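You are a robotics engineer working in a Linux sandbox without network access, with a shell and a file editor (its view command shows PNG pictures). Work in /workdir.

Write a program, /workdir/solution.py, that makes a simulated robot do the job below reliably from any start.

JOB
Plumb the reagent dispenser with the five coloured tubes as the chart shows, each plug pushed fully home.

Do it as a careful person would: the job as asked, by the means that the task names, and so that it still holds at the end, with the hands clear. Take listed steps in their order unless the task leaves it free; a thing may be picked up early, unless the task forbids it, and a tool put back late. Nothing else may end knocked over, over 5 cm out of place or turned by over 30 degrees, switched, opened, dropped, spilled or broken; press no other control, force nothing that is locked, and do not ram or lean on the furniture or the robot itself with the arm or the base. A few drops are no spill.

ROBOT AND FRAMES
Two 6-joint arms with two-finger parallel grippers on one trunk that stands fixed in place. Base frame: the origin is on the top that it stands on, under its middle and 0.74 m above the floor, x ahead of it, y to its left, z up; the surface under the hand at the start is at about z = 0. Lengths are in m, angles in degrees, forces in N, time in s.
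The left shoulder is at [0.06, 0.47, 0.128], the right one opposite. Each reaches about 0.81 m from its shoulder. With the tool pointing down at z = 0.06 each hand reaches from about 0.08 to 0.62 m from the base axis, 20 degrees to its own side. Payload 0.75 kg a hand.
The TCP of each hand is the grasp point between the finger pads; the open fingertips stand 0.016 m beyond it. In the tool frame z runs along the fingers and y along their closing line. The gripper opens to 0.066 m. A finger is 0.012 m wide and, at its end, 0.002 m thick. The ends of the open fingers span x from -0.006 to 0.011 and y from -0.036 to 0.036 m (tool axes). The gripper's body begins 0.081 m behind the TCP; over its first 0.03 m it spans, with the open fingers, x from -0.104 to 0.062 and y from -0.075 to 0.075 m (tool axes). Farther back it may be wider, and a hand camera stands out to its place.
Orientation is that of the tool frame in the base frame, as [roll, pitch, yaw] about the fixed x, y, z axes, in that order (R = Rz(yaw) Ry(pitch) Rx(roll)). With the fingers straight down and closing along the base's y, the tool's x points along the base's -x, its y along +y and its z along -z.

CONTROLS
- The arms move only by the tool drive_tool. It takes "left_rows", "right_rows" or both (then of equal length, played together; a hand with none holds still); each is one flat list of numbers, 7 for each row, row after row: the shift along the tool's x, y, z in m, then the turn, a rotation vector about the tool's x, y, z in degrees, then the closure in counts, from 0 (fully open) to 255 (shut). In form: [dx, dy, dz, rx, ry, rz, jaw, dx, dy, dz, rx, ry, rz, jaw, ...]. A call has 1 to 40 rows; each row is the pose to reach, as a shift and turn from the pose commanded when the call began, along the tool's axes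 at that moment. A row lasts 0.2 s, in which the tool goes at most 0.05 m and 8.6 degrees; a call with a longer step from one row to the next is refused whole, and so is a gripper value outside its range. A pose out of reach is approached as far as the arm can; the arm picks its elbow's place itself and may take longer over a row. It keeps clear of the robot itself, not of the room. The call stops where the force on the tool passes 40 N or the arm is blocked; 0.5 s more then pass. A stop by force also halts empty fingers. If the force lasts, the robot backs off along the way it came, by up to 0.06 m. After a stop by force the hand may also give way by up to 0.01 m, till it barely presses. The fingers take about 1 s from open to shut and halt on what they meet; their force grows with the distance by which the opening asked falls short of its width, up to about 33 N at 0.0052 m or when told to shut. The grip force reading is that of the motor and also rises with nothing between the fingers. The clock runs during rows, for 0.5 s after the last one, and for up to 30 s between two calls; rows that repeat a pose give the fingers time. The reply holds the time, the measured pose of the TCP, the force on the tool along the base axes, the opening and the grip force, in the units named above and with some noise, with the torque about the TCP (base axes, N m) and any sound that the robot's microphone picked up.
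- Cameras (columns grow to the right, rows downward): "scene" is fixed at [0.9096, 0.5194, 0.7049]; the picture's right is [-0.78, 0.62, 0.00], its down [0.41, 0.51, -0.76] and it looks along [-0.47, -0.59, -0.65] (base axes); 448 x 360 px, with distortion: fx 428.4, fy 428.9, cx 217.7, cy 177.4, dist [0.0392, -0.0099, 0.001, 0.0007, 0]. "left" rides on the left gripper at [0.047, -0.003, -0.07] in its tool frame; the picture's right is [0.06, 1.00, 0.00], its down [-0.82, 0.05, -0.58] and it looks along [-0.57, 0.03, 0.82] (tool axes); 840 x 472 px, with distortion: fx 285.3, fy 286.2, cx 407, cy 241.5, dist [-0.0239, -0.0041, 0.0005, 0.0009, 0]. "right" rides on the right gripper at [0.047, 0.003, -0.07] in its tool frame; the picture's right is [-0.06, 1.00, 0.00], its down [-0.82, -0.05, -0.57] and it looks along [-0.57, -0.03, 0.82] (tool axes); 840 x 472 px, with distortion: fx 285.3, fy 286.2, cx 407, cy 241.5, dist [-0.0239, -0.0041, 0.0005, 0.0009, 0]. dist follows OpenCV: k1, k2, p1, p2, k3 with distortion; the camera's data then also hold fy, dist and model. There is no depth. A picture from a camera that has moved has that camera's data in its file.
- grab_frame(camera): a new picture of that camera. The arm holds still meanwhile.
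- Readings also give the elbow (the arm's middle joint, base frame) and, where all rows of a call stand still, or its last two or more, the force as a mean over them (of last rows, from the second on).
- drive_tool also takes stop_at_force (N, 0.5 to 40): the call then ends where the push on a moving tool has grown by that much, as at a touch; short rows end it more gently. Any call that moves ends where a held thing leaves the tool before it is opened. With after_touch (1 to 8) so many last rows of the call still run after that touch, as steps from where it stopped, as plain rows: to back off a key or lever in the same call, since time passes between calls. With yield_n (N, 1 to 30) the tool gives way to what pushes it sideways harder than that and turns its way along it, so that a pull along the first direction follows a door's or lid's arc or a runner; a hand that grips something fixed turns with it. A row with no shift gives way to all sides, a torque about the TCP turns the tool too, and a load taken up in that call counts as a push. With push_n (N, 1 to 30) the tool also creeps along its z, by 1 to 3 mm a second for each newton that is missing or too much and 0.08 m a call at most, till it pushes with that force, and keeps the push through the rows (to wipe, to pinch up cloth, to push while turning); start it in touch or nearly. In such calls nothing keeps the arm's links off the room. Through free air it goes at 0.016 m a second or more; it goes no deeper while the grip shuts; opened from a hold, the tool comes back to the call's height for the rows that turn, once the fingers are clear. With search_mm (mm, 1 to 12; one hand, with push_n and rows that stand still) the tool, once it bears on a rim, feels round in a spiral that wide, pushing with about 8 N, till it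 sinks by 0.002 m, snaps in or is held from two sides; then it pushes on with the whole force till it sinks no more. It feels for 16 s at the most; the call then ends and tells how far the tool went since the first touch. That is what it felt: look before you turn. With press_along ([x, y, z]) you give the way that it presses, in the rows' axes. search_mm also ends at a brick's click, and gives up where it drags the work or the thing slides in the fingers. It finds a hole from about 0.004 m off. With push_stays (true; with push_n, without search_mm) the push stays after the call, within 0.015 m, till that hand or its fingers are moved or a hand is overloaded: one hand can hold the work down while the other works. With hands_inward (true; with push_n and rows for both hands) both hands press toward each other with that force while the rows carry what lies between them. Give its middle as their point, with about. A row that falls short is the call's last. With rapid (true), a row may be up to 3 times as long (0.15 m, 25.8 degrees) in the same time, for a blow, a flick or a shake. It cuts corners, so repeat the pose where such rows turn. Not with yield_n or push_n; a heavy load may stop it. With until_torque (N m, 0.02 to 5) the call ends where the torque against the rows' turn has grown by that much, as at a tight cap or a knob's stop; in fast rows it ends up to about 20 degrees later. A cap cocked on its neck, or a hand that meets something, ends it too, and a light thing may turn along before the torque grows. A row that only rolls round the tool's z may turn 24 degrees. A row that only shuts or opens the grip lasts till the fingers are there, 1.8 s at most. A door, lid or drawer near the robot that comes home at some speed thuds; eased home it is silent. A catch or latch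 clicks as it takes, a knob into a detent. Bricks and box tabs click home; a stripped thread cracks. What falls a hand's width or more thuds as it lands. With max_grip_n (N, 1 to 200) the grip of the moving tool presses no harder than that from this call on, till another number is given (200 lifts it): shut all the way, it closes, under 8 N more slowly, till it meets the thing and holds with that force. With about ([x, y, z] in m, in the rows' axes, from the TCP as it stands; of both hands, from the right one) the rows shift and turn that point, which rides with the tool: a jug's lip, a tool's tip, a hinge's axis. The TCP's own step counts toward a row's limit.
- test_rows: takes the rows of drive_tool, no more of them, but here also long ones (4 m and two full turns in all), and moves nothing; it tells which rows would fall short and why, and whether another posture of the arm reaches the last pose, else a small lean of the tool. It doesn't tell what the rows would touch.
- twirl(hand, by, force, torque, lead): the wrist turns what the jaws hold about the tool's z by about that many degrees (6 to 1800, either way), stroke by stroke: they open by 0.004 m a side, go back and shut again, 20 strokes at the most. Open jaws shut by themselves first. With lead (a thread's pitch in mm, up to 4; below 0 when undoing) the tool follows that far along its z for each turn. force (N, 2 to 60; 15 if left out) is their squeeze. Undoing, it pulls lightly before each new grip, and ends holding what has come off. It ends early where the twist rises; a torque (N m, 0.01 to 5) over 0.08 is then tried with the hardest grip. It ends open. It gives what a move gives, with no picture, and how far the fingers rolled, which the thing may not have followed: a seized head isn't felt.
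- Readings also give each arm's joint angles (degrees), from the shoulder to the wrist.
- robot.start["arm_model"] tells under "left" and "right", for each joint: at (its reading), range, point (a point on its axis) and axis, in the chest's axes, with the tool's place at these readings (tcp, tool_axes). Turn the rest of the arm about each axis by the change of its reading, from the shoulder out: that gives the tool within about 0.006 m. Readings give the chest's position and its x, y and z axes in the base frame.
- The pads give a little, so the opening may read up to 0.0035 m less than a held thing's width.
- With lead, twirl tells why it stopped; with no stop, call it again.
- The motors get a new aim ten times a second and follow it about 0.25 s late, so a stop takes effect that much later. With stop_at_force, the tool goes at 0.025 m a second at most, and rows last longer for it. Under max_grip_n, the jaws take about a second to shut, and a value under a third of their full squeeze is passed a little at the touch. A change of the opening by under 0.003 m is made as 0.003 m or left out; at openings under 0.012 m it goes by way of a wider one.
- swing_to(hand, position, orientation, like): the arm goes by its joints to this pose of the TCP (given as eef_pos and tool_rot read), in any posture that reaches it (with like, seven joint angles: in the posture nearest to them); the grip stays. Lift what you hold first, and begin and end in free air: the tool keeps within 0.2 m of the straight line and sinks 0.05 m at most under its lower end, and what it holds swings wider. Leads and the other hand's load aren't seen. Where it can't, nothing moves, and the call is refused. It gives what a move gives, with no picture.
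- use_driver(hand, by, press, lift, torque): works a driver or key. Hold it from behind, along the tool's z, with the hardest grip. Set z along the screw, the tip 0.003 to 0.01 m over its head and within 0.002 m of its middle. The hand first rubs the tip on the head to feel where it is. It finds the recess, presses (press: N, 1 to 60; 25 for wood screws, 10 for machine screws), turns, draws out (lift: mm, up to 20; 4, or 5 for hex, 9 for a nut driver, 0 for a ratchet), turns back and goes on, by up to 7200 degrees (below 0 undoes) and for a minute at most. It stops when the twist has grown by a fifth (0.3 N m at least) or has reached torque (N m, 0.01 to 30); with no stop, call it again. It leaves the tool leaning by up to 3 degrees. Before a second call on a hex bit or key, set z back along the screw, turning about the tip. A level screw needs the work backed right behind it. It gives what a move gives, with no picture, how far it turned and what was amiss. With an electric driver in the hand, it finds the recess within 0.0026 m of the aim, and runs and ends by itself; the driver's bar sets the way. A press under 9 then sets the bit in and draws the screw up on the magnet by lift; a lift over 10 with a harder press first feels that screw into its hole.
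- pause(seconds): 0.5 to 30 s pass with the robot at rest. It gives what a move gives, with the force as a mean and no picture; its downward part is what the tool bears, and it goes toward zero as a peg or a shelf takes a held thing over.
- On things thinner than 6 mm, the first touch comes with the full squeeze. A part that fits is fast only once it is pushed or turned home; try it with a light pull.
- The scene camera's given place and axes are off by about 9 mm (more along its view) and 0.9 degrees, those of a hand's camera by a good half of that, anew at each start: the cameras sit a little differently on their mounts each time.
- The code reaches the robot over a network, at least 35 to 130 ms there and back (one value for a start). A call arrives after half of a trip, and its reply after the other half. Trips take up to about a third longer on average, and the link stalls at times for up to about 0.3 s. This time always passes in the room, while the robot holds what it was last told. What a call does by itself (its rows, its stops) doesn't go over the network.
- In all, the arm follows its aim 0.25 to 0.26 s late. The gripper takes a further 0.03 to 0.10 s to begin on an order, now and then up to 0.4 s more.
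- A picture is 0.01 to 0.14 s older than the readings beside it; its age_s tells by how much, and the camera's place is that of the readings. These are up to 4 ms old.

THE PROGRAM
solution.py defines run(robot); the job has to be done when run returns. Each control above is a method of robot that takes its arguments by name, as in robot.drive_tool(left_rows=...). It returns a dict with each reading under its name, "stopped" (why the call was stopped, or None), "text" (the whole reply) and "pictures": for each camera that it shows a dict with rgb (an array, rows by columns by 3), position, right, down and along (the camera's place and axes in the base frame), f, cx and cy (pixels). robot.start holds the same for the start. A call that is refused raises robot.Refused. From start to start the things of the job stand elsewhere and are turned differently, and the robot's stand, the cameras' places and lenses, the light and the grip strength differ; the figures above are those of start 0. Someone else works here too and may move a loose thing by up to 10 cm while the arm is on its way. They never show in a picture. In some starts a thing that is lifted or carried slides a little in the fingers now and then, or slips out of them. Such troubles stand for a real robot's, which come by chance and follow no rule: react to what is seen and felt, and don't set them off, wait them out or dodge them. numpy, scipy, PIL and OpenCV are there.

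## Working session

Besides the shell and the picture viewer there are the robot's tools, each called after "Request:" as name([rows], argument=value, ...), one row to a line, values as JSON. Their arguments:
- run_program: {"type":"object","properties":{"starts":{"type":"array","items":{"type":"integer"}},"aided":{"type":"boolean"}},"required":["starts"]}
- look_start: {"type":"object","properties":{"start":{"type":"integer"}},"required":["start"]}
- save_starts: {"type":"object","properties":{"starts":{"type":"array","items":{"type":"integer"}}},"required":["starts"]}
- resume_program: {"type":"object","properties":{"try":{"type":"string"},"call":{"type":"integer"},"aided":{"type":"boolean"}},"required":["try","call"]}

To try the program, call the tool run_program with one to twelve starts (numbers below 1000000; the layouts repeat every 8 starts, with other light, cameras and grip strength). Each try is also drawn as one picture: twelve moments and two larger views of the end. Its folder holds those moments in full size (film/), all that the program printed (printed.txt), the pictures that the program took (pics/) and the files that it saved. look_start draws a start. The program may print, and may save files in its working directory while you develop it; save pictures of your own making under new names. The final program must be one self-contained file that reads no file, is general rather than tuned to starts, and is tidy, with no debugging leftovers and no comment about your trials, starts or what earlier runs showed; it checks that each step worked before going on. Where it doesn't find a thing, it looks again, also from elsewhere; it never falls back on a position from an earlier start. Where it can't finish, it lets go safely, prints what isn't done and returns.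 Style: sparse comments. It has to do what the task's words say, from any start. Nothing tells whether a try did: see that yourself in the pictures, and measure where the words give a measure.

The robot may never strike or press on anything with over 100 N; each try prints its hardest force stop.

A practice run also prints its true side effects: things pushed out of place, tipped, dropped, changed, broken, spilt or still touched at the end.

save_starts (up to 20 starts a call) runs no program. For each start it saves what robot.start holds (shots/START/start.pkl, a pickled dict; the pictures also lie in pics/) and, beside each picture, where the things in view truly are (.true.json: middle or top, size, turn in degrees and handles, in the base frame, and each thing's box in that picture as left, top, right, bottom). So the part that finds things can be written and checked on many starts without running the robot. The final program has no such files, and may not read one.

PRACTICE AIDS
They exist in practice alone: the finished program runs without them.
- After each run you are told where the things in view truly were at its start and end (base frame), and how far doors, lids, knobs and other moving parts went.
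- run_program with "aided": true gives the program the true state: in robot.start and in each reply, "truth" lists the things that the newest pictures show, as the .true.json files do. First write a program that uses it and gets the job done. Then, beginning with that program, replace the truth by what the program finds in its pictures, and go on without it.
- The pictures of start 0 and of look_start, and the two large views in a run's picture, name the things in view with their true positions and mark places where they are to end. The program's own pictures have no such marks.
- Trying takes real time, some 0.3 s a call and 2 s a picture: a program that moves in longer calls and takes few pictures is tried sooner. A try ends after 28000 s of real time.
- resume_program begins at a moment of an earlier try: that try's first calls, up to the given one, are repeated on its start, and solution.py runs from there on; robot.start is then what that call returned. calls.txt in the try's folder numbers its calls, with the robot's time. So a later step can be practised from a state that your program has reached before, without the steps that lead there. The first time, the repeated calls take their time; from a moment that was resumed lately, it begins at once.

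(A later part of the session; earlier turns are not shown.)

```bash
cd /workdir; cat src/p6_room.py src/p7_survey.py
```

```text
# ---------------------------------------------------------------- keeping clear

TABLE = Box((-2, 2), (-2, 2), (-1, 0))
HULL = Box((-0.045, 0.045), (-0.36, 0.284), (0, 0.16))
BEHIND = [Box((-0.06, 0), (-0.25, 0.36), (0, 0.305), CHART_FACE.shifted([-0.07, 0, 0]))]
CELL, CELL_COUNTS, FIRST_CELL = 0.006, (71, 141, 61), np.array([-0.21, -0.45, 0])
CELLS = FIRST_CELL + CELL * np.indices(CELL_COUNTS).reshape(3, -1).T
DETOURS = ((0, 0), (0, 0.05), (0.06, 0.03), (0, 0.1), (0.06, 0.1), (0, 0.16), (0, 0.22))


def in_sight(view, points, screens, reach=0.45):
    seen = view.shows(view.project(points), 4) & (norm(points - view.pose.p) < reach)
    seen[seen] = ~hidden_by(screens, view.pose.p, points[seen])
    return seen


class Thicket:
    """The cells in which the fitted tubes may be: all that they can reach, less those that pictures show to be empty."""

    def __init__(self):
        self.cells, self.field = {}, None

    def span(self, colour, ends, length):
        cells = CELLS[norm(CELLS - ends[0]) + norm(CELLS - ends[1]) < length]
        self.cells[colour], self.field = cells[distance_to(DISPENSER, cells) > 0.003], None

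    def drop(self, colour):
        if self.cells.pop(colour, None) is not None:
            self.field = None

    def carve(self, view, screens):
        for colour, cells in self.cells.items():
            gaps = cv2.distanceTransform((view.layer(colour) < 0.35).astype(np.uint8), cv2.DIST_L2, 5)
            bare = sample(gaps, view.project(cells)) > 2.5 + 0.7 * CELL * view.focal[0] / np.maximum(view.depth(cells), 0.02)
            self.cells[colour], self.field = cells[~(bare & in_sight(view, cells, screens))], None

    def distance(self, points):
        if self.field is None:
            empty = np.ones(CELL_COUNTS, bool)
            for cells in self.cells.values():
                empty[tuple(np.round((cells - FIRST_CELL) / CELL).astype(int).T)] = False
            self.field = np.float32(empty if empty.all() else CELL * ndimage.distance_transform_edt(empty))
        index = (np.nan_to_num(points).reshape(-1, 3) - FIRST_CELL) / CELL
        return ndimage.map_coordinates(self.field, index.T, order=1, cval=1.0).reshape(np.shape(points)[:-1])


class Room:
    """What the arms have to keep clear of, in the dispenser's frame."""

    def __init__(self, arms):
        self.arms, self.chart, self.plugged, self.hanging = arms, BEHIND, {}, []
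        self.thicket, self.random = Thicket(), np.random.default_rng(0)

    def other(self, arm):
        return self.arms[arm is self.arms[0]]

    @property
    def base(self):
        """The robot's base frame."""
        arm = max(self.arms, key=lambda a: len(a.sightings))
        return arm.chain.shoulder @ arm.nominal.shoulder.inverse()

    def solids(self, plugged=None):
        stems = [part for port in (self.plugged if plugged is None else plugged) for part in stem(port)]
        return [Group(HULL, DISPENSER + stems), TABLE, MAST.placed(self.base)] + self.chart + self.hanging

    def screens(self):
        return DISPENSER + [part for port in self.plugged for part in stem(port)] + self.chart + [MAST.placed(self.base)]

    def on_bench(self, place):
        return (BENCH.distance(place) < 0) & (distance_to(DISPENSER[1:6], place) > 0.003) & (distance_to(CAPS + self.chart, place) > 0.006)

    def spheres(self, arm, q, gap=None, tips=True):
        gap = arm.gap if gap is None else gap
        centres, radii = arm.chain.spheres(q, gap)
        if not tips:
            return centres, radii
        ends = [[0.0025, s * (gap / 2 + 0.003), 0.011] for s in (-1, 1)]
        if arm.held:
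            ends += list(arm.held.frame.out([0.016 * UP, 0 * UP]))
        tool = arm.chain.tool(q)
        ends = tool.p[..., None, :] + np.array(ends) @ np.swapaxes(tool.R, -1, -2)
        return np.concatenate([centres, ends], -2), np.r_[radii, [0.007] * ends.shape[-2]]

    def free(self, arm, q, solids=None, **hand):
        """The least distance from the arm in these postures to the solids."""
        centres, radii = self.spheres(arm, q, **hand)
        return (distance_to(self.solids() if solids is None else solids, centres) - radii).min(-1)

    def brush(self, arm, q, margin=0.008, **hand):
        """How deep each of the arm's spheres reaches into the fitted tubes; these give way, but may catch on it."""
        centres, radii = self.spheres(arm, q, **hand)
        return np.maximum(radii + margin - self.thicket.distance(centres), 0)

    def apart(self, arm, q, theirs=None, **hand):
        """The least distance between the arm in these postures and the other one, less a margin."""
        other = self.other(arm)
        (a, ra), (b, rb) = self.spheres(arm, q, **hand), self.spheres(other, other.q if theirs is None else theirs)
        squares = np.sum(a * a, -1)[..., None] + np.sum(b * b, -1)[..., None, :] - 2 * a @ np.swapaxes(b, -1, -2)
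        return (np.sqrt(np.maximum(squares, 0)) - ra[:, None] - rb).min((-1, -2)) - 0.01

    def clearance(self, arm, q, **hand):
        return np.minimum(self.free(arm, q, **hand), self.apart(arm, q, **hand))

    def route(self, goals, margin=0.02, leeway=None, effort=400):
        """A clear path (rows x arms x joints) to the goals (arm: posture), or None; `leeway` must stay positive on it too."""
        arms = list(goals)
        ends = np.array([[arm.q for arm in arms], list(goals.values())])
        solids = self.solids()

        def distances(path):
            between = self.apart(arms[0], path[:, 0], path[:, 1] if len(arms) > 1 else None)
            return np.stack([self.free(arm, path[:, k], solids) for k, arm in enumerate(arms)] + [between], 1)

        def beside(end, back, up):
            return np.array([arm.chain.solve(arm.chain.tool(q).back(back).shifted(up * UP)) for arm, q in zip(arms, ends[end])])

        def faults(corners):
            """How far the path falls short of being clear, and how far it drags the arms through the tubes."""
            if np.isnan(corners).any():
                return np.inf, np.inf
            path = dense(corners, 3.0)
            places = [arm.chain.tool(path[:, k]).p for k, arm in enumerate(arms)]
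            gone = np.stack([norm(p[:, None] - p[[0, -1]]) for p in places], -1)
            gone = np.concatenate([gone, gone.max(-1, keepdims=True)], -1)
            spare = [distances(path) - np.minimum(margin, (at_ends - 0.003 + 0.2 * gone).min(1))]
            spare += [0.002 * (arm.chain.slack(path[:, k]) - min(arm.chain.slack(ends[:, k]).min(), 0) + 1) for k, arm in enumerate(arms)]
            spare += [leeway(dict(zip(arms, np.swapaxes(path, 0, 1))))] if leeway else []
            drag = sum(np.sum(self.brush(arm, path[:, k], 0.012) * norm(np.gradient(self.spheres(arm, path[:, k])[0], axis=0)))
                       for k, arm in enumerate(arms))
            return sum(np.maximum(-part, 0).sum() for part in spare), drag and drag + 1e-6 * np.abs(np.diff(path, axis=0)).sum()

        at_ends, best, corners = distances(ends), (np.inf, np.inf), None
        for a, b in sorted(itertools.product(DETOURS, repeat=2), key=np.sum):
            trial = np.array([ends[0], beside(0, a[0], a[1] / 3), *np.linspace(beside(0, *a), beside(1, *b), 6), beside(1, b[0], b[1] / 3), ends[1]])
            trial = trial[np.r_[True, ~(np.abs(np.diff(trial, axis=0)).max((1, 2)) < 1e-6)]] if np.ptp(ends, axis=0).max() > 0.01 else trial
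            if (found := faults(trial)) < best:
                best, corners = found, trial
            if best == (0, 0):
                break
        for step in range(effort * (corners is not None)):
            if best == (0, 0) or (best[0] == 0 and step > 150):
                break
            bump = np.exp(-((np.arange(len(corners)) - self.random.uniform(1, len(corners) - 2)) / self.random.uniform(0.6, 3)) ** 2)
            bump[[0, -1]] = 0
            push = self.random.normal(size=ends[0].shape) * [1, 1, 1, 2, 2, 2] * self.random.uniform(1, 12)
            trial = corners + bump[:, None, None] * push * (self.random.random(push.shape) < 0.4)
            if (found := faults(trial)) < best:
                best, corners = found, trial
        return corners if best[0] == 0 else None

    def go(self, goals, pace=0.035, **options):
        path = self.route(goals, **options)
        if path is None:
            raise Trouble("no clear way for the arm")
        follow(list(goals), path, pace)

    def viewpoints(self, arm, target, distances, steepness=(55, 90), headings=(0, 360), count=1500, near=None):
        """Clear postures whose camera sees the target ahead of the fingers, the nearest to `near` or the present one first."""
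        draw = self.random.uniform
        sight = (rz(draw(*headings, count)) @ ry(draw(*steepness, count)))[..., 0]
        x = unit(np.cross(np.cross(sight, level(draw(0, 360, count))), sight))
        R = np.stack([x, np.cross(sight, x), sight], -1) @ ry(12)
        eyes = target - sight * draw(*distances, count)[:, None]
        q = arm.chain.solve(Pose(eyes - apply(R, arm.mount.p), R))
        q = q[(arm.chain.slack(q) > 5) & ~hidden_by(DISPENSER, target + 0.004 * UP, eyes)][:600]
        q = q[(self.clearance(arm, q) > 0.03) & ~self.brush(arm, q, 0.015).any(-1)] if len(q) else q
        return q[np.argsort(norm((q - (arm.q if near is None else near)) * [2, 2, 2, 1, 1, 0.7]))]


# ---------------------------------------------------------------- getting to know the bench

HOME, CLEARLY_HOME = 0.0022, 0.0017


class Survey:
    """Finds the dispenser, the chart and the tubes, and calibrates the arms on the way."""

    def __init__(self, link, room):
        self.link, self.room, self.views = link, room, []

    @staticmethod
    def parked(arm):
        return arm.nominal.solve(Pose((0.36, 0.44 if arm.side == "left" else -0.44, 0.26), ry(170)))

    def park(self, arm):
        if np.abs(self.parked(arm) - arm.q).max() > 5:
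            self.room.go({arm: self.parked(arm)})

    def view(self, arm, postures):
        """A picture from the first of the postures that the arm can get to, or None."""
        for q in postures[:4]:
            path = self.room.route({arm: q})
            if path is not None:
                follow([arm], path)
                arm.grip(FULL_GAP)
                return arm.look()
        return None

    @staticmethod
    def new_postures(arm, postures, eyes=None):
        """The postures, first those that are far from these eyes, or else from the arm's earlier sightings."""
        if eyes is None:
            novelty = cdist(postures, [q for q, _, _ in arm.sightings]).min(1) / 60
        else:
            novelty = cdist((arm.chain.tool(postures) @ arm.mount).p, eyes + [9 * UP]).min(1) / 0.15
        return postures[np.argsort(-np.minimum(novelty, 1), kind="stable")]

    def first_sight(self, arm):
        """Looks for the dispenser, first where the arm believes it to be."""
        side = 0.08 if arm.side == "left" else -0.12
        elsewhere = [self.room.base.out((x, y + side, 0.06)) for y in (0, -side) for x in (0.25, 0.4, 0.12)]
        for target in [np.array([0, side, 0.06]), np.array([0.02, 0, 0.06])] + elsewhere:
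            postures = self.room.viewpoints(arm, target, (0.27, 0.34), (60, 90), count=3000)
            view = self.view(arm, postures[np.abs(arm.chain.tool(postures).R[:, 1, 1]) > 0.85])
            if view is None:
                continue
            base = arm.chain.shoulder @ arm.nominal.shoulder.inverse()
            frame, score = find_dispenser(view.at(base.inverse() @ view.pose))
            if score > 12:
                arm.stand_in(frame)
                view.pose = arm.tool @ arm.mount
                if arm.sight(view):
                    return
                arm.stand_in(base.inverse())
        raise Trouble("the dispenser was not found")

    def calibrate(self, arm):
        self.first_sight(arm)
        side = 1 if arm.side == "left" else -1
        for x, y in itertools.islice(itertools.cycle(((0, 0), (0.03, 0.15), (0.08, 0.04), (0.08, 0.14))), 10):
            target = np.array([x, side * y - 0.03, 0.12 if side * y < -0.06 and x < 0.05 else 0.065])
            view = self.view(arm, self.new_postures(arm, self.room.viewpoints(arm, target, (0.24, 0.32), (60, 90))))
            if view is not None and arm.sight(view):
                self.views.append(view)
            if len(arm.sightings) >= 5:
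                return
        raise Trouble("the dispenser could not be seen well enough")

    def study_chart(self, arm, scene):
        """Finds the chart and returns what it says."""
        views = list(self.views)
        frame, score = find_chart(views + [scene], Pose((-0.25, 0.05, 0)), 0.25)
        for attempt in range(8):
            target = frame.out(on_chart([self.room.random.uniform(-0.1, 0.1) if attempt else -0.03], [0.17]))[0]
            if score < 12 and attempt % 2:
                target = np.array([-0.25, self.room.random.uniform(-0.15, 0.2), 0.15])
            if attempt in (3, 6):
                self.park(arm)
                arm = self.room.other(arm)
            far = 0.12 - target[0]
            postures = self.room.viewpoints(arm, target, (far, far + 0.15), (10, 60), (130, 230), 6000)
            view = self.view(arm, self.new_postures(arm, postures, [view.pose.p for view in views[len(self.views):]]))
            if view is None:
                continue
            views.append(view)
            frame, score = find_chart(views, Pose((-0.25, 0.05, 0)), 0.25)
            wanted = read_chart(views, frame)
            if wanted:
                self.room.chart = [part.placed(frame) for part in CHART]
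                return wanted
        raise Trouble("the chart could not be read")

    def begin(self):
        """Returns the two ports of each colour."""
        left, right = self.room.arms
        frame, _ = find_dispenser(View(self.link.robot.start["pictures"]["scene"]))
        for arm in self.room.arms:
            arm.stand_in(frame)
        for arm in self.room.arms:
            self.park(arm)
        scene = self.link.picture("scene")
        frame, _ = find_dispenser(scene)
        for arm in self.room.arms:
            arm.stand_in(frame)
        self.calibrate(left)
        self.park(left)
        right.stand_in(self.room.base.inverse())
        self.calibrate(right)
        return self.study_chart(right, scene.at(self.room.base @ scene.pose))

    def find_tubes(self):
        """Returns the plugs of each colour, and the pairs of colours of which the first lies on the second."""
        g = grid(x=np.arange(0.08, 0.23, 0.03), y=np.arange(-0.42, 0.37, 0.03))
        views = self.views + list(self.cover(lambda: np.c_[g["x"], g["y"], 0 * g["x"]], self.views, (55, 90), 0.07))
        counts, self.views = sum((crossings(view, self.room.screens()) for view in views), collections.Counter()), []
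        stacked = [(a, b) for (a, b), count in counts.items() if count > 15 + 2 * counts[b, a]]
        return {colour: self.plugs_in(views, colour) for colour in COLOURS}, stacked

    def plugs_in(self, views, colour):
        return find_plugs(views, colour, self.room.on_bench, self.room.screens())[:2]

    def look_at(self, target, earlier):
        """A picture of the target by the nearer arm, from elsewhere than the earlier views; None if there's no way."""
        for arm in sorted(self.room.arms, key=lambda a: norm(a.chain.shoulder.p - target)):
            self.park(self.room.other(arm))
            postures = self.room.viewpoints(arm, target, (0.22, 0.32), (50, 90), count=2500)
            view = self.view(arm, self.new_postures(arm, postures, [view.pose.p for view in earlier]))
            if view is not None:
                return view
        return None

    def search(self, colour, guess):
        """Looks over the bench, first around the guess; yields the loose plugs of the colour as the pictures come."""
        spots = [np.array([x, y, 0.01]) for x in (0.14, -0.06) for y in (-0.33, -0.11, 0.11, 0.33)]
        views = []
        for target in [guess, guess] + sorted(spots, key=lambda spot: norm(spot - guess)):
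            view = self.look_at(target, views)
            if view is not None:
                views = views[-2:] + [view]
                if len(views) > 1:
                    yield self.plugs_in(views, colour)

    def best_view(self, targets, distances, steepness, gain, least):
        """A picture of one of the targets for which `gain` is greatest; None if that stays under `least`."""
        options = []
        for arm, target in itertools.product(self.room.arms, targets):
            postures = self.room.viewpoints(arm, target, distances, steepness, count=4000)
            other = self.room.other(arm)
            effort = np.abs(other.q - self.parked(other)).max() / 1000
            options += [(gain(arm.outlook(q)) / (1 + effort + np.abs(q - arm.q).max() / 1000), arm, q) for q in postures[::len(postures) // 40 + 1]]
        for _, arm, q in sorted((option for option in options if option[0] > least), key=lambda option: -option[0])[:4]:
            self.park(self.room.other(arm))
            view = self.view(arm, [q])
            if view is not None:
                return view
        return None

    def cover(self, spots, earlier, steepness, least):
        """Yields pictures that, with the earlier ones, show from several sides the places that `spots` gives."""
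        views, screens = list(earlier), self.room.screens()
        for _ in range(8):
            points = spots()
            points = points[self.room.random.permutation(len(points))[:300]]
            if len(points) < 30:
                return
            sights = [(in_sight(view, points, screens), unit(points - view.pose.p)) for view in views]
            need = 0.55 ** sum((seen for seen, _ in sights), np.zeros(len(points)))

            def gain(view):
                rays = unit(points - view.pose.p)
                fresh = np.min([need] + [need * np.where(seen, norm(np.cross(rays, old)) / 0.6, 1) for seen, old in sights], 0)
                return np.mean(fresh * in_sight(view, points, [RACK]))

            view = self.best_view([np.average(points, 0, need), *points[np.argsort(-need)[:2]]], (0.24, 0.36), steepness, gain, least)
            if view is None:
                return
            views.append(view)
            yield view

    def trace(self):
        """Looks at the fitted tubes, to learn where they run."""
        thicket = self.room.thicket
        for view in self.cover(lambda: np.vstack([np.zeros((0, 3)), *thicket.cells.values()]), [], (20, 90), 0.14):
            thicket.carve(view, self.room.screens())

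    def gauge(self):
        """How high each plug stands in its port, seen from close by and low down; None for those that can't be seen so."""
        readings, eyes, screens = {port: [] for port in self.room.plugged}, collections.defaultdict(list), self.room.screens()

        def worth(view, port):
            middle = seat_frame(port, 0).p
            toward = view.pose.p - middle
            front = middle + 0.012 * unit(toward * [1, 1, 0]) + np.array([[-0.008], [0.008]]) * UP
            new = all(angle(toward, eye - middle) > 20 for eye in eyes[port])
            plain = self.room.thicket.distance(np.linspace(middle + 0.035 * unit(toward), view.pose.p, 15)).min() > 0.003
            return new * in_sight(view, front, screens, 0.2).all() * (angle(toward, UP) > 58) * (1.3 - 2 * norm(toward) - 0.6 * (not plain))

        tries = collections.Counter()
        while pending := [port for port, heights in readings.items() if tries[port] < 4 and len(heights) < 3 and not 0 < len(heights) == sum(h < CLEARLY_HOME for h in heights)]:
            tries[pending[0]] += 1
            view = self.best_view([seat_frame(pending[0], 0).p], (0.12, 0.19), (0, 30),
                                  lambda outlook: worth(outlook, pending[0]) and sum(worth(outlook, port) for port in pending), 0.1)
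            for port in [port for port in pending if view is not None and worth(view, port)]:
                eyes[port].append(view.pose.p)
                height = standing_height(view.at(sight_port(view, port, self.room.plugged, []).frame), port, self.room.plugged[port])
                readings[port].append(np.inf if height is None else height)
        return {port: np.median(heights) if heights else None for port, heights in readings.items()}
```

```bash
cd /workdir; cat src/p8_plan.py
```

```text
# ---------------------------------------------------------------- choosing poses

PAD = np.array([0.0025, 0, 0.0125])
LEAN = 53.0
HOVER = 0.0145
OPEN = 0.029
HEADINGS = np.arange(0, 360, 5.0)


def grasp_pose(lean=LEAN, flip=0.0, yaw=0.0):
    """The tool in a plug's frame, leaning by so many degrees from the plug's axis toward its x."""
    R = rx(yaw) @ ry(-lean) @ rz(flip)
    return Pose(-0.0015 * UP - R @ PAD, R)


def finger_room(frame, others):
    """How far to the -y and the +y side of a plug the fingers should come down, so as to pass between it and the others."""
    near = [p[1] for other in others if abs((p := frame.into(other.frame.p))[2]) < 0.025 and abs(p[0]) < 0.012]
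    return [max(min([OPEN / 2] + [abs(y) / 2 - 0.001 for y in near if y * sign > 0]), 0.0085) for sign in (-1, 1)]


class Planner:
    def __init__(self, room):
        self.room, self.arms = room, room.arms

    def ease(self, arm, tools, gap, solids=None):
        """How much room the arm has with the tool in these poses, in metres; nearness to a joint's limit counts as less."""
        q = arm.chain.solve(tools)
        ease = 0.002 * arm.chain.slack(q).clip(-10, 10)
        able = ease > 0
        if able.any():
            ease[able] = np.minimum(ease[able], self.room.free(arm, q[able], solids, gap=gap, tips=False))
        return ease

    def seat_ease(self, arm, port, grasp, solids):
        """For each of HEADINGS, the room that the arm has while it pushes a plug into the port."""
        seats = seat_frame(port, HEADINGS) @ grasp
        return np.min([self.ease(arm, tools, 0.02, solids) for tools in (seats.shifted(-0.001 * UP), seats.shifted(0.04 * UP), seats.back(0.035))], 0)

    def brushing(self, arm, tools, gap):
        """What speaks against these poses of the tool, as they are among the fitted tubes."""
        q = arm.chain.solve(tools)
        return np.where(np.isnan(q).any(-1), 1.0, 100 * self.room.brush(arm, np.nan_to_num(q), gap=gap).sum(-1))

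    def best_seat(self, arm, port, grasp, partner, near=None):
        """The plug's frame in the port that suits the arm best, and the room it then has; `partner` is the tube's other port."""
        seats = seat_frame(port, HEADINGS)
        ease = self.seat_ease(arm, port, grasp, self.room.solids(set(self.room.plugged) - {port} | {partner}))
        q = arm.chain.solve(seats @ grasp)
        cost = 6 * np.exp(-ease / 0.005) + np.exp(-arm.chain.slack(q) / 15) + 0.5 * level(HEADINGS) @ unit(mouth(partner) - mouth(port))
        tools = seats @ grasp
        cost += sum(self.brushing(arm, way, 0.02) for way in (tools, tools.shifted(0.04 * UP), tools.back(0.05), tools.back(0.1))) / 3
        eyes = (tools @ arm.mount).p + HOVER * UP
        cost += 3 * hidden_by([stem(other)[0] for other in self.room.plugged if other != port], mouth(port), eyes)
        best = np.argmin(cost + np.nan_to_num(norm(q - (q if near is None else near))) / 200)
        return seats[best], ease[best]

    def suits(self, arm, grasp, port, partner):
        """Whether a plug that is held like this can be pushed into the port."""
        pad = grasp.out(PAD)
        return (38 < angle(grasp.R[:, 2], UP) < 68 and grasp.R[1, 1] > 0.9 and abs(pad[0]) < 0.006 and -0.01 < pad[2] < 0.005
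                and self.best_seat(arm, port, grasp, partner)[1] > 0)

    def schedule(self, wanted, stacked):
        """Orders the tubes, upper ones first, and shares out their ports so that the hands have most room: (colour, {arm: port})."""
        bare = {(arm, port): self.seat_ease(arm, port, grasp_pose(), self.room.solids(())) for arm in self.arms for port in PORTS}
        beside = {(arm, port, other): self.seat_ease(arm, port, grasp_pose(), stem(other))
                  for arm, port in bare for other in PORTS if 0 < abs(PORTS[other][0] - PORTS[port][0]) < 0.12}

        def cost(arm, port, taken):
            ease = np.min([bare[arm, port]] + [beside.get((arm, port, other), bare[arm, port]) for other in taken], 0).max()
            return np.exp(-ease / 0.004)

        plans = {frozenset(): (0.0, [])}
        for count in range(len(COLOURS)):
            for done, (sum_so_far, steps) in [item for item in plans.items() if len(item[0]) == count]:
                taken = [port for colour in done for port in wanted[colour]]
                for colour, (a, b), flip in itertools.product(COLOURS, (self.arms, self.arms[::-1]), (1, -1)):
                    first, second = wanted[colour][::flip]
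                    crossed = (a.side == "left") == (PORTS[first][0] < PORTS[second][0])
                    total = sum_so_far + cost(a, first, taken) + cost(b, second, taken + [first]) + 0.1 * crossed + first.startswith("bottle")
                    total += 10 * sum(lower == colour and upper not in done for upper, lower in stacked)
                    if colour not in done and total < plans.get(done | {colour}, (np.inf,))[0]:
                        plans[done | {colour}] = (total, steps + [(colour, {a: first, b: second})])
        return plans[frozenset(COLOURS)][1]

    def grasps(self, arm, plug, others=(), near=None):
        """The arm's ways to take the plug, the best first: cost, the plug's frame, and the tool in it."""
        if plug.lying:
            g = grid(lean=(LEAN, 47, 60, 70, 80, 90, 105, 120), flip=(0, 180), yaw=(0, -12, 12, -24, 24), roll=(0,))
        else:
            g = grid(lean=(LEAN, 47, 60, 70, 90, 115), flip=(0, 180), yaw=(0,), roll=np.arange(0, 360, 10))
        frames = plug_frame(plug.frame.p, plug.axis) @ Pose(np.zeros((len(g["roll"]), 3)), rz(g["roll"]))
        grasps = grasp_pose(g["lean"], g["flip"], g["yaw"])
        tools = frames @ grasps
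        ease = np.minimum(self.ease(arm, tools, 0.03), self.ease(arm, tools.back(0.05), 0.03))
        able = np.nonzero(ease > 0.001)[0]
        q = arm.chain.solve(tools[able])
        ease[able] = np.minimum(ease[able], self.room.apart(arm, q, gap=0.03))
        cost = np.abs(g["lean"] - LEAN) / 10 + g["flip"] / 60 + np.abs(g["yaw"]) / 12 + 4 * np.exp(-ease / 0.005) + 30 * plug.clutter
        cost[able] += 2 * np.exp(-self.room.free(arm, q, others, gap=0.028).clip(0) / 0.003) + norm(q - (q if near is None else near)) / 100
        cost[able] += (self.brushing(arm, tools[able], 0.03) + self.brushing(arm, tools[able].back(0.05), 0.03)) / 2
        return [(cost[k], frames[k], grasps[k]) for k in np.argsort(cost) if ease[k] > 0.001]

    def catch_costs(self, arm, place, near):
        """The tool's poses for taking a plug that hangs straight down at the place, and what speaks against each."""
        tools = plug_frame(place + 0 * level(HEADINGS), 0 * level(HEADINGS) - UP, level(HEADINGS)) @ grasp_pose()
        q = np.nan_to_num(arm.chain.solve(tools))
        cost = 6 * np.exp(-self.ease(arm, tools, 0.03).clip(-0.002) / 0.007) + norm(q - near).clip(0, 200) / 100
        cost += self.brushing(arm, tools, 0.03).clip(0, 20)
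        return tools, ndimage.uniform_filter1d(cost, 5, mode="wrap")

    def hanging_holds(self, holder, rotations, offsets, middle, near):
        """Poses for the holder's tool with the places where the free plug then hangs, the best first.

        With the tool in one of the `rotations`, the free plug hangs at that one's offset from it. The other hand
        has to take it, in a posture like `near`; the tube is then to go to `middle`.
        """
        catcher = self.room.other(holder)
        g = grid(x=(0.11, 0.14, 0.17), y=np.arange(-0.24, 0.25, 0.03), z=(0.07, 0.1, 0.13, 0.17))
        places = np.c_[g["x"], g["y"], g["z"]]
        catching = np.array([self.catch_costs(catcher, place, near)[1].min() for place in places])
        catching += np.abs(g["y"] - middle[1]) / 0.15 + g["z"] / 0.2 + 0.3 * self.room.random.random(len(places))
        catching += 4 * np.exp(-self.room.thicket.distance(places[:, None] + np.arange(0, 0.2, 0.02)[:, None] * UP).min(1) / 0.025)
        holds = []
        for k in np.argsort(catching)[:60]:
            tools = Pose(places[k] - offsets, rotations)
            q = holder.chain.solve(tools)
            cost = 6 * np.exp(-holder.chain.slack(q).clip(-20) / 8) + np.nan_to_num(norm(q - holder.q)) / 200
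            best = np.argmin(cost)
            if holder.chain.slack(q[best]) > 0:
                holds.append((cost[best] + catching[k], tools[best], places[k]))
        return [hold[1:] for hold in sorted(holds, key=lambda hold: hold[0])]

    def waiting_postures(self, arm, port, partner, busy, tether):
        """Where the arm may wait near its port, while the other one in the `busy` postures plugs in the tube's other end."""
        seat, _ = self.best_seat(arm, port, arm.grasp, partner, arm.q)
        g = grid(x=np.arange(-0.12, 0.19, 0.03), y=np.arange(-0.15, 0.16, 0.03), z=(0.03, 0.06, 0.1, 0.14, 0.18), yaw=(0, -30, 30))
        shifts = np.c_[g["x"], g["y"], g["z"]]
        tools = Pose(seat.p + shifts, rz(g["yaw"]) @ seat.R) @ arm.grasp
        q = arm.chain.solve(tools)
        able = (self.ease(arm, tools, 0.015) > 0.015) & (norm(arm.tail(q) - seat_frame(partner, 0).out(TAIL)) < tether - 0.03)
        q, cost = q[able], (norm(shifts) / 0.05 + np.abs(g["yaw"]) / 60)[able]
        apart = np.min([self.room.apart(arm, q, theirs) for theirs in busy], 0)
        cost += 4 * np.exp(-apart / 0.01) + 2 * self.brushing(arm, tools[able], 0.015)
        return [q[k] for k in np.argsort(cost) if apart[k] > 0.005]

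    def resting_postures(self, arm):
        """Postures in which the held plug is just over the open table, the nearest first."""
        g = grid(x=(0.09, 0.12, 0.15), y=np.arange(-0.3, 0.31, 0.04), z=(0.015, 0.05), yaw=np.arange(0, 360, 20), dip=(0, 45))
        tools = plug_frame(np.c_[g["x"], g["y"], g["z"]], (rz(g["yaw"]) @ ry(g["dip"]))[..., 0]) @ arm.grasp
        able = self.ease(arm, tools, 0.03) > 0.004
        q = arm.chain.solve(tools[able])
        cost = norm(q - arm.q) / 100 + g["z"][able] / 0.04 + self.brushing(arm, tools[able], 0.03)
        return q[np.argsort(cost)][self.room.apart(arm, q[np.argsort(cost)]) > 0.01]
```

```bash
cd /workdir; sed -n 1,260p src/p9_job.py
```

```text
# ---------------------------------------------------------------- the job

PROBES = 0.001 * np.array([(-0.5, 0), (-2, 0), (1.2, 0), (-0.5, 0), (-3.3, 0), (2.6, 0), (-1, 1.5), (-1, -1.5), (0.5, 0)])
FORCES = (8, 11, 14, 17, 20, 23, 26)
PLUG_GAP = (0.0115, 0.0175)


class Tube:
    """What is known of one tube; `ports` tells which arm takes which port, in their order."""

    def __init__(self, colour, ports, plugs):
        self.colour, self.ports, self.missed = colour, ports, []
        a, b = (mouth(port) for port in ports.values())
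        self.middle = (a + b) / 2
        self.place = plugs[0].frame.p if plugs else self.middle * [0, 1, 0] + [0.14, 0, 0]
        self.length = 0.23 + 0.77 * abs(a[1] - b[1])
        self.between_tails, self.tether = self.length - 2 * norm(TAIL), self.length - 0.1

    def partner(self, port):
        return next(other for other in self.ports.values() if other != port)

    def arm_for(self, port):
        return next(arm for arm, own in self.ports.items() if own == port)


class Job:
    def __init__(self, robot):
        self.link = Link(robot)
        self.arms = [Arm(self.link, side) for side in SIDES]
        self.room = Room(self.arms)
        self.survey, self.planner = Survey(self.link, self.room), Planner(self.room)
        self.tubes, self.unsure = [], {}

    # ---- taking hold and letting go

    def grab(self, arm, plug):
        expected = arm.tool.inverse() @ plug.frame
        arm.grip(0)
        if not PLUG_GAP[0] < arm.gap < PLUG_GAP[1]:
            raise Trouble("the fingers did not close on the plug")
        arm.held = Plug(plug.colour, plug_frame(expected.p * [1, 0, 1], expected.R[:, 2] * [1, 0, 1], expected.R[:, 0]))

    def close_in(self, arm, plug, frame, grasp):
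        """From a stand-off, homes in on the plug by eye and takes it."""
        for back in (0.05, 0.02):
            arm.settle((frame @ grasp).back(back), 0.002, 1)
            before, plug = plug, follow_plug(plug, arm.look())
            if plug is None or (plug.lying and (norm(plug.frame.p - before.frame.p) > 0.009 or angle(plug.axis, before.axis) > 20)):
                raise Trouble("the plug is no longer where it was")
            frame = plug_frame(plug.frame.p, plug.axis * [1, 1, not plug.lying], frame.R[:, 0])
        arm.settle(frame @ grasp, tries=2)
        self.grab(arm, plug)

    @staticmethod
    def inspect(arm):
        """Measures how the plug sits in the fingers; returns the picture."""
        view, plug = arm.look(), arm.held
        if arm.gap < PLUG_GAP[0]:
            raise Trouble("the plug slipped out of the fingers")
        own = view.at(arm.mount)
        along = plug.frame.p + np.array([0, -2, 2, -4, 4, -6, 6, -9, 9])[:, None] * 0.001 * plug.axis
        start = Pose(along[np.argmax(plug_scores(own, plug.colour, along, plug.axis[None], ()))], plug.frame.R)
        fit = refine_any_roll([own], plug.colour, start, 0.002, (5, 5, 20))
        if fit.share < 0.5:
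            tipped = [Pose(PAD, ry(degrees)) @ start.shifted(-PAD) for degrees in (-45, -30, -15, 15, 30, 45)]
            fits = [refine_any_roll([own], plug.colour, frame, 0.004, (8, 8, 20)) for frame in tipped]
            fit = max([fit] + [other for other in fits if other.share > fit.share + 0.1], key=lambda one: one.share)
        arm.held = Plug(plug.colour, fit.frame)
        return view

    def ways_to_pick(self, tube, plugs, port):
        ways = []
        for arm, plug in itertools.product(self.arms, plugs):
            others = [Post((0, 0), BODY_RADIUS, (-0.012, 0.02), p.frame) for p in plugs if p is not plug]
            missed = sum(norm(plug.frame.p - place) < 0.01 for place in tube.missed)
            for cost, frame, grasp in self.planner.grasps(arm, plug, others)[:8]:
                if port is None or self.planner.suits(arm, grasp, port, tube.partner(port)):
                    ways.append((cost + missed * (2 + 2 * self.room.random.random()), arm, plug, frame, grasp))
        return sorted(ways, key=lambda way: way[0])

    def pick(self, tube, port=None):
        """Takes a loose plug of the tube; given a port, only in a way that lets the hand plug it in there."""
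        ways = []
        for plugs in self.survey.search(tube.colour, tube.place):
            ways = self.ways_to_pick(tube, plugs, port)
            if ways or (port and plugs):
                break
        for _, arm, plug, frame, grasp in ways[:3]:
            self.survey.park(self.room.other(arm))
            path = self.room.route({arm: arm.chain.solve((frame @ grasp).back(0.05))})
            if path is not None:
                tube.place = plug.frame.p
                tube.missed.append(plug.frame.p)
                sides = finger_room(frame, [other for other in plugs if other is not plug]) if grasp.R[1, 1] ** 2 > 0.99 else (OPEN / 2,) * 2
                arm.grip(sum(sides))
                follow([arm], path)
                self.close_in(arm, plug, frame, grasp.shifted([0, (sides[1] - sides[0]) / 2, 0]))
                tube.missed.pop()
                arm.slide(arm.tool.back(0.02).shifted(0.02 * UP))
                self.inspect(arm)
                return
        raise Trouble("no loose plug within reach")

    def reins(self, tube, arm):
        """A test for paths of the arm that keeps the tube slack, where its other end is fixed or held."""
        other = self.room.other(arm)
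        ends = [seat_frame(port, 0).out(TAIL) for port in self.seated(tube)] + ([other.tail(other.q)] if other.held else [])
        if not ends:
            return None
        most = max(tube.tether - 0.015, norm(arm.tail(arm.q) - ends[0]) + 0.004)
        return lambda paths: most - norm(arm.tail(paths[arm]) - ends[0])

    def lay_down(self, tube, arm):
        reins = self.reins(tube, arm)
        postures = self.planner.resting_postures(arm)
        for q in postures[reins({arm: postures}) > 0.01][:5] if reins else postures[:5]:
            path = self.room.route({arm: q}, leeway=reins, effort=150)
            if path is not None:
                follow([arm], path, 0.025)
                break
        tube.place = arm.tool.p * [1, 1, 0]
        self.let_go(arm)

    @staticmethod
    def let_go(arm):
        arm.grip(0.027)
        arm.slide(arm.tool.back(0.035), 0.012)

    def withdraw(self, arm):
        """Draws the hand out from under the tube that it has let go of, as straight back as there is room."""
        ways = []
        for k, (back, up) in enumerate(((0.07, 0), (0.06, 0.025), (0.045, 0.05), (0.03, 0.07), (0, 0.08))):
            path = arm.chain.solve(arm.tool.line_to(arm.tool.back(back).shifted(up * UP)))
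            if arm.chain.slack(path).min() > -2 and self.room.clearance(arm, path).min() > min(self.room.clearance(arm, arm.q) - 0.002, 0.005):
                ways.append((0.3 * k + 100 * self.room.brush(arm, path).sum(-1).mean(), path))
        if ways:
            follow([arm], min(ways, key=lambda way: way[0])[1][:, None], 0.02)

    def give_way(self, tube, arm):
        """Parks the empty hand without taking it through the tube."""
        ends = [seat_frame(port, 0).out(TAIL) for port in self.seated(tube)] + [other.tail(other.q) for other in self.holders()]
        if len(ends) == 2:
            self.room.thicket.span(tube.colour, ends, tube.between_tails)
        try:
            self.survey.park(arm)
        finally:
            if len(self.seated(tube)) < 2:
                self.room.thicket.drop(tube.colour)

    # ---- getting the second plug into the other hand

    def hoist(self, holder, goal):
        """Rises to the goal's height as steeply as it can, so that the tube is not dragged over the others."""
        shoulder = holder.chain.shoulder.p
        for part in (0, 0.25, 0.5, 0.75):
            place = goal.p + (1 - part) * (holder.tool.p - goal.p) * [1, 1, 0]
            q = holder.chain.solve(Pose(place, rz(heading(place - shoulder) - heading(goal.p - shoulder)) @ goal.R))
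            path = self.room.route({holder: q}, 0.03, effort=0) if holder.chain.slack(q) > 0 and norm(place - goal.p) > 0.05 else None
            if path is not None:
                follow([holder], path, 0.025)
                return

    def present(self, tube, holder, rotations, offsets, near):
        """Holds the tube so that its free plug hangs where the other hand can get at it; returns that place."""
        for tool, place in self.planner.hanging_holds(holder, rotations, offsets, tube.middle, near)[:6]:
            q = holder.chain.solve(tool)
            if self.room.route({holder: q}, 0.03) is not None:
                if tool.p[2] > holder.tool.p[2] + 0.08:
                    self.hoist(holder, tool)
                self.room.go({holder: q}, 0.025, margin=0.03)
                return place
        raise Trouble("no room to let the tube hang")

    def dangle(self, tube, holder, near):
        g = grid(yaw=np.arange(-120, 121, 15), pitch=(-15, 0, 15, 30, 50), roll=np.arange(0, 360, 30))
        rotations = rz(g["yaw"]) @ ry(90 + g["pitch"]) @ rz(g["roll"])
        rotations = rotations[(rotations @ holder.held.axis)[:, 2] > -0.05]
        axes = rotations @ holder.held.axis
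        bend = np.radians(angle(axes, UP))[:, None] / 2
        hang = (0.15 * (1 - np.cos(bend)) - tube.length) * UP - 0.11 * np.sin(bend) * level(heading(axes))
        return self.present(tube, holder, rotations, rotations @ holder.held.frame.p + hang, near)

    def spot_hanging(self, tube, catcher, place, near):
        """The plug that hangs near this place."""
        top = self.room.other(catcher).tool.p[2]
        tools, cost = self.planner.catch_costs(catcher, place, near)
        best = tools[np.argmin(cost)]
        facing, views = heading(best.R[:, 2]), []
        self.room.hanging = [Post(place[:2], 0.05, (0, top))]
        for wide in (40, 45, 60, 90, 180):
            postures = self.room.viewpoints(catcher, place, (0.2, 0.27), (20, 55), (facing - wide, facing + wide), 4000, catcher.chain.solve(best))
            eyes = [view.pose.p for view in views] + [9 * UP]
            view = self.survey.view(catcher, postures[cdist((catcher.chain.tool(postures) @ catcher.mount).p, eyes).min(1) > 0.07])
            if view is not None:
                views = views[-2:] + [view]
                for plug in self.survey.plugs_in(views, tube.colour) if views[1:] else []:
                    if norm((plug.frame.p - place)[:2]) < 0.2 and plug.frame.p[2] < top - 0.08:
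                        self.room.hanging = []
                        return plug
        raise Trouble("the free plug was not found")

    def catch(self, tube, holder):
        catcher = self.room.other(holder)
        port = tube.ports[catcher]
        near = catcher.chain.solve(self.planner.best_seat(catcher, port, grasp_pose(), tube.partner(port))[0] @ grasp_pose())
        self.survey.park(catcher)
        place = tube.place = self.dangle(tube, holder, near)
        for good in (3.5, 6, np.inf):
            plug = self.spot_hanging(tube, catcher, place, near)
            ways = self.planner.grasps(catcher, plug, near=near)
            if ways and ways[0][0] < good and not plug.lying:
                break
            turns = rz(np.arange(-45, 46, 15))
            offset = plug.frame.p - holder.tool.p - 0.03 * UP * (plug.frame.p[2] < 0.03)
            self.survey.park(catcher)
            place = self.present(tube, holder, turns @ holder.tool.R, turns @ offset, near)
        else:
            raise Trouble("the free plug is out of reach")
        _, frame, grasp = ways[0]
        self.room.hanging = [Post(plug.frame.p[:2], 0.01, (0, plug.frame.p[2] + 0.1))]
        catcher.grip(0.036)
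        self.room.go({catcher: catcher.chain.solve((frame @ grasp).back(0.05))})
        self.room.hanging = []
        self.close_in(catcher, plug, frame, grasp)
        for arm in self.arms:
            self.inspect(arm)
        tube.tether = norm(holder.tail(holder.q) - catcher.tail(catcher.q))

    # ---- plugging in

    def carry(self, tube):
        """Takes the first arm's plug over its port, while the other hand follows with its own as near as it may."""
        (first, port), (second, later) = tube.ports.items()
        seat, _ = self.planner.best_seat(first, port, first.grasp, later, first.q)
        hover = (seat @ first.grasp).shifted(HOVER * UP)
        busy = first.chain.solve(Pose([hover.p + 0.02 * UP, hover.p - HOVER * UP, hover.back(0.06).p], [hover.R] * 3))

        def reins(paths):
            return tube.tether + 0.004 - norm(first.tail(paths[first]) - second.tail(paths[second]))

        for q in self.planner.waiting_postures(second, later, port, busy, tube.tether)[:5]:
            path = self.room.route({first: busy[0], second: q}, leeway=reins)
            if path is not None:
                follow([first, second], path, 0.025)
                return seat
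        raise Trouble("no clear way to the ports")

    def follow_on(self, tube, arm, port):
        """Takes the second plug of a tube over its port."""
        seat, _ = self.planner.best_seat(arm, port, arm.grasp, tube.partner(port), arm.q)
        self.room.go({arm: arm.chain.solve((seat @ arm.grasp).shifted((HOVER + 0.02) * UP))}, 0.025, leeway=self.reins(tube, arm))
        return seat

    def locate(self, arm, port):
        """What has to be put before the arm's poses to make them true near this port."""
        view = self.inspect(arm)
        body = Post((0, 0), BODY_RADIUS + 0.001, (-0.02, BODY_HALF + 0.001))
        nose = Post((0, 0), NOSE.radius + 0.001, (0, NOSE.z[1] + 0.001))
```

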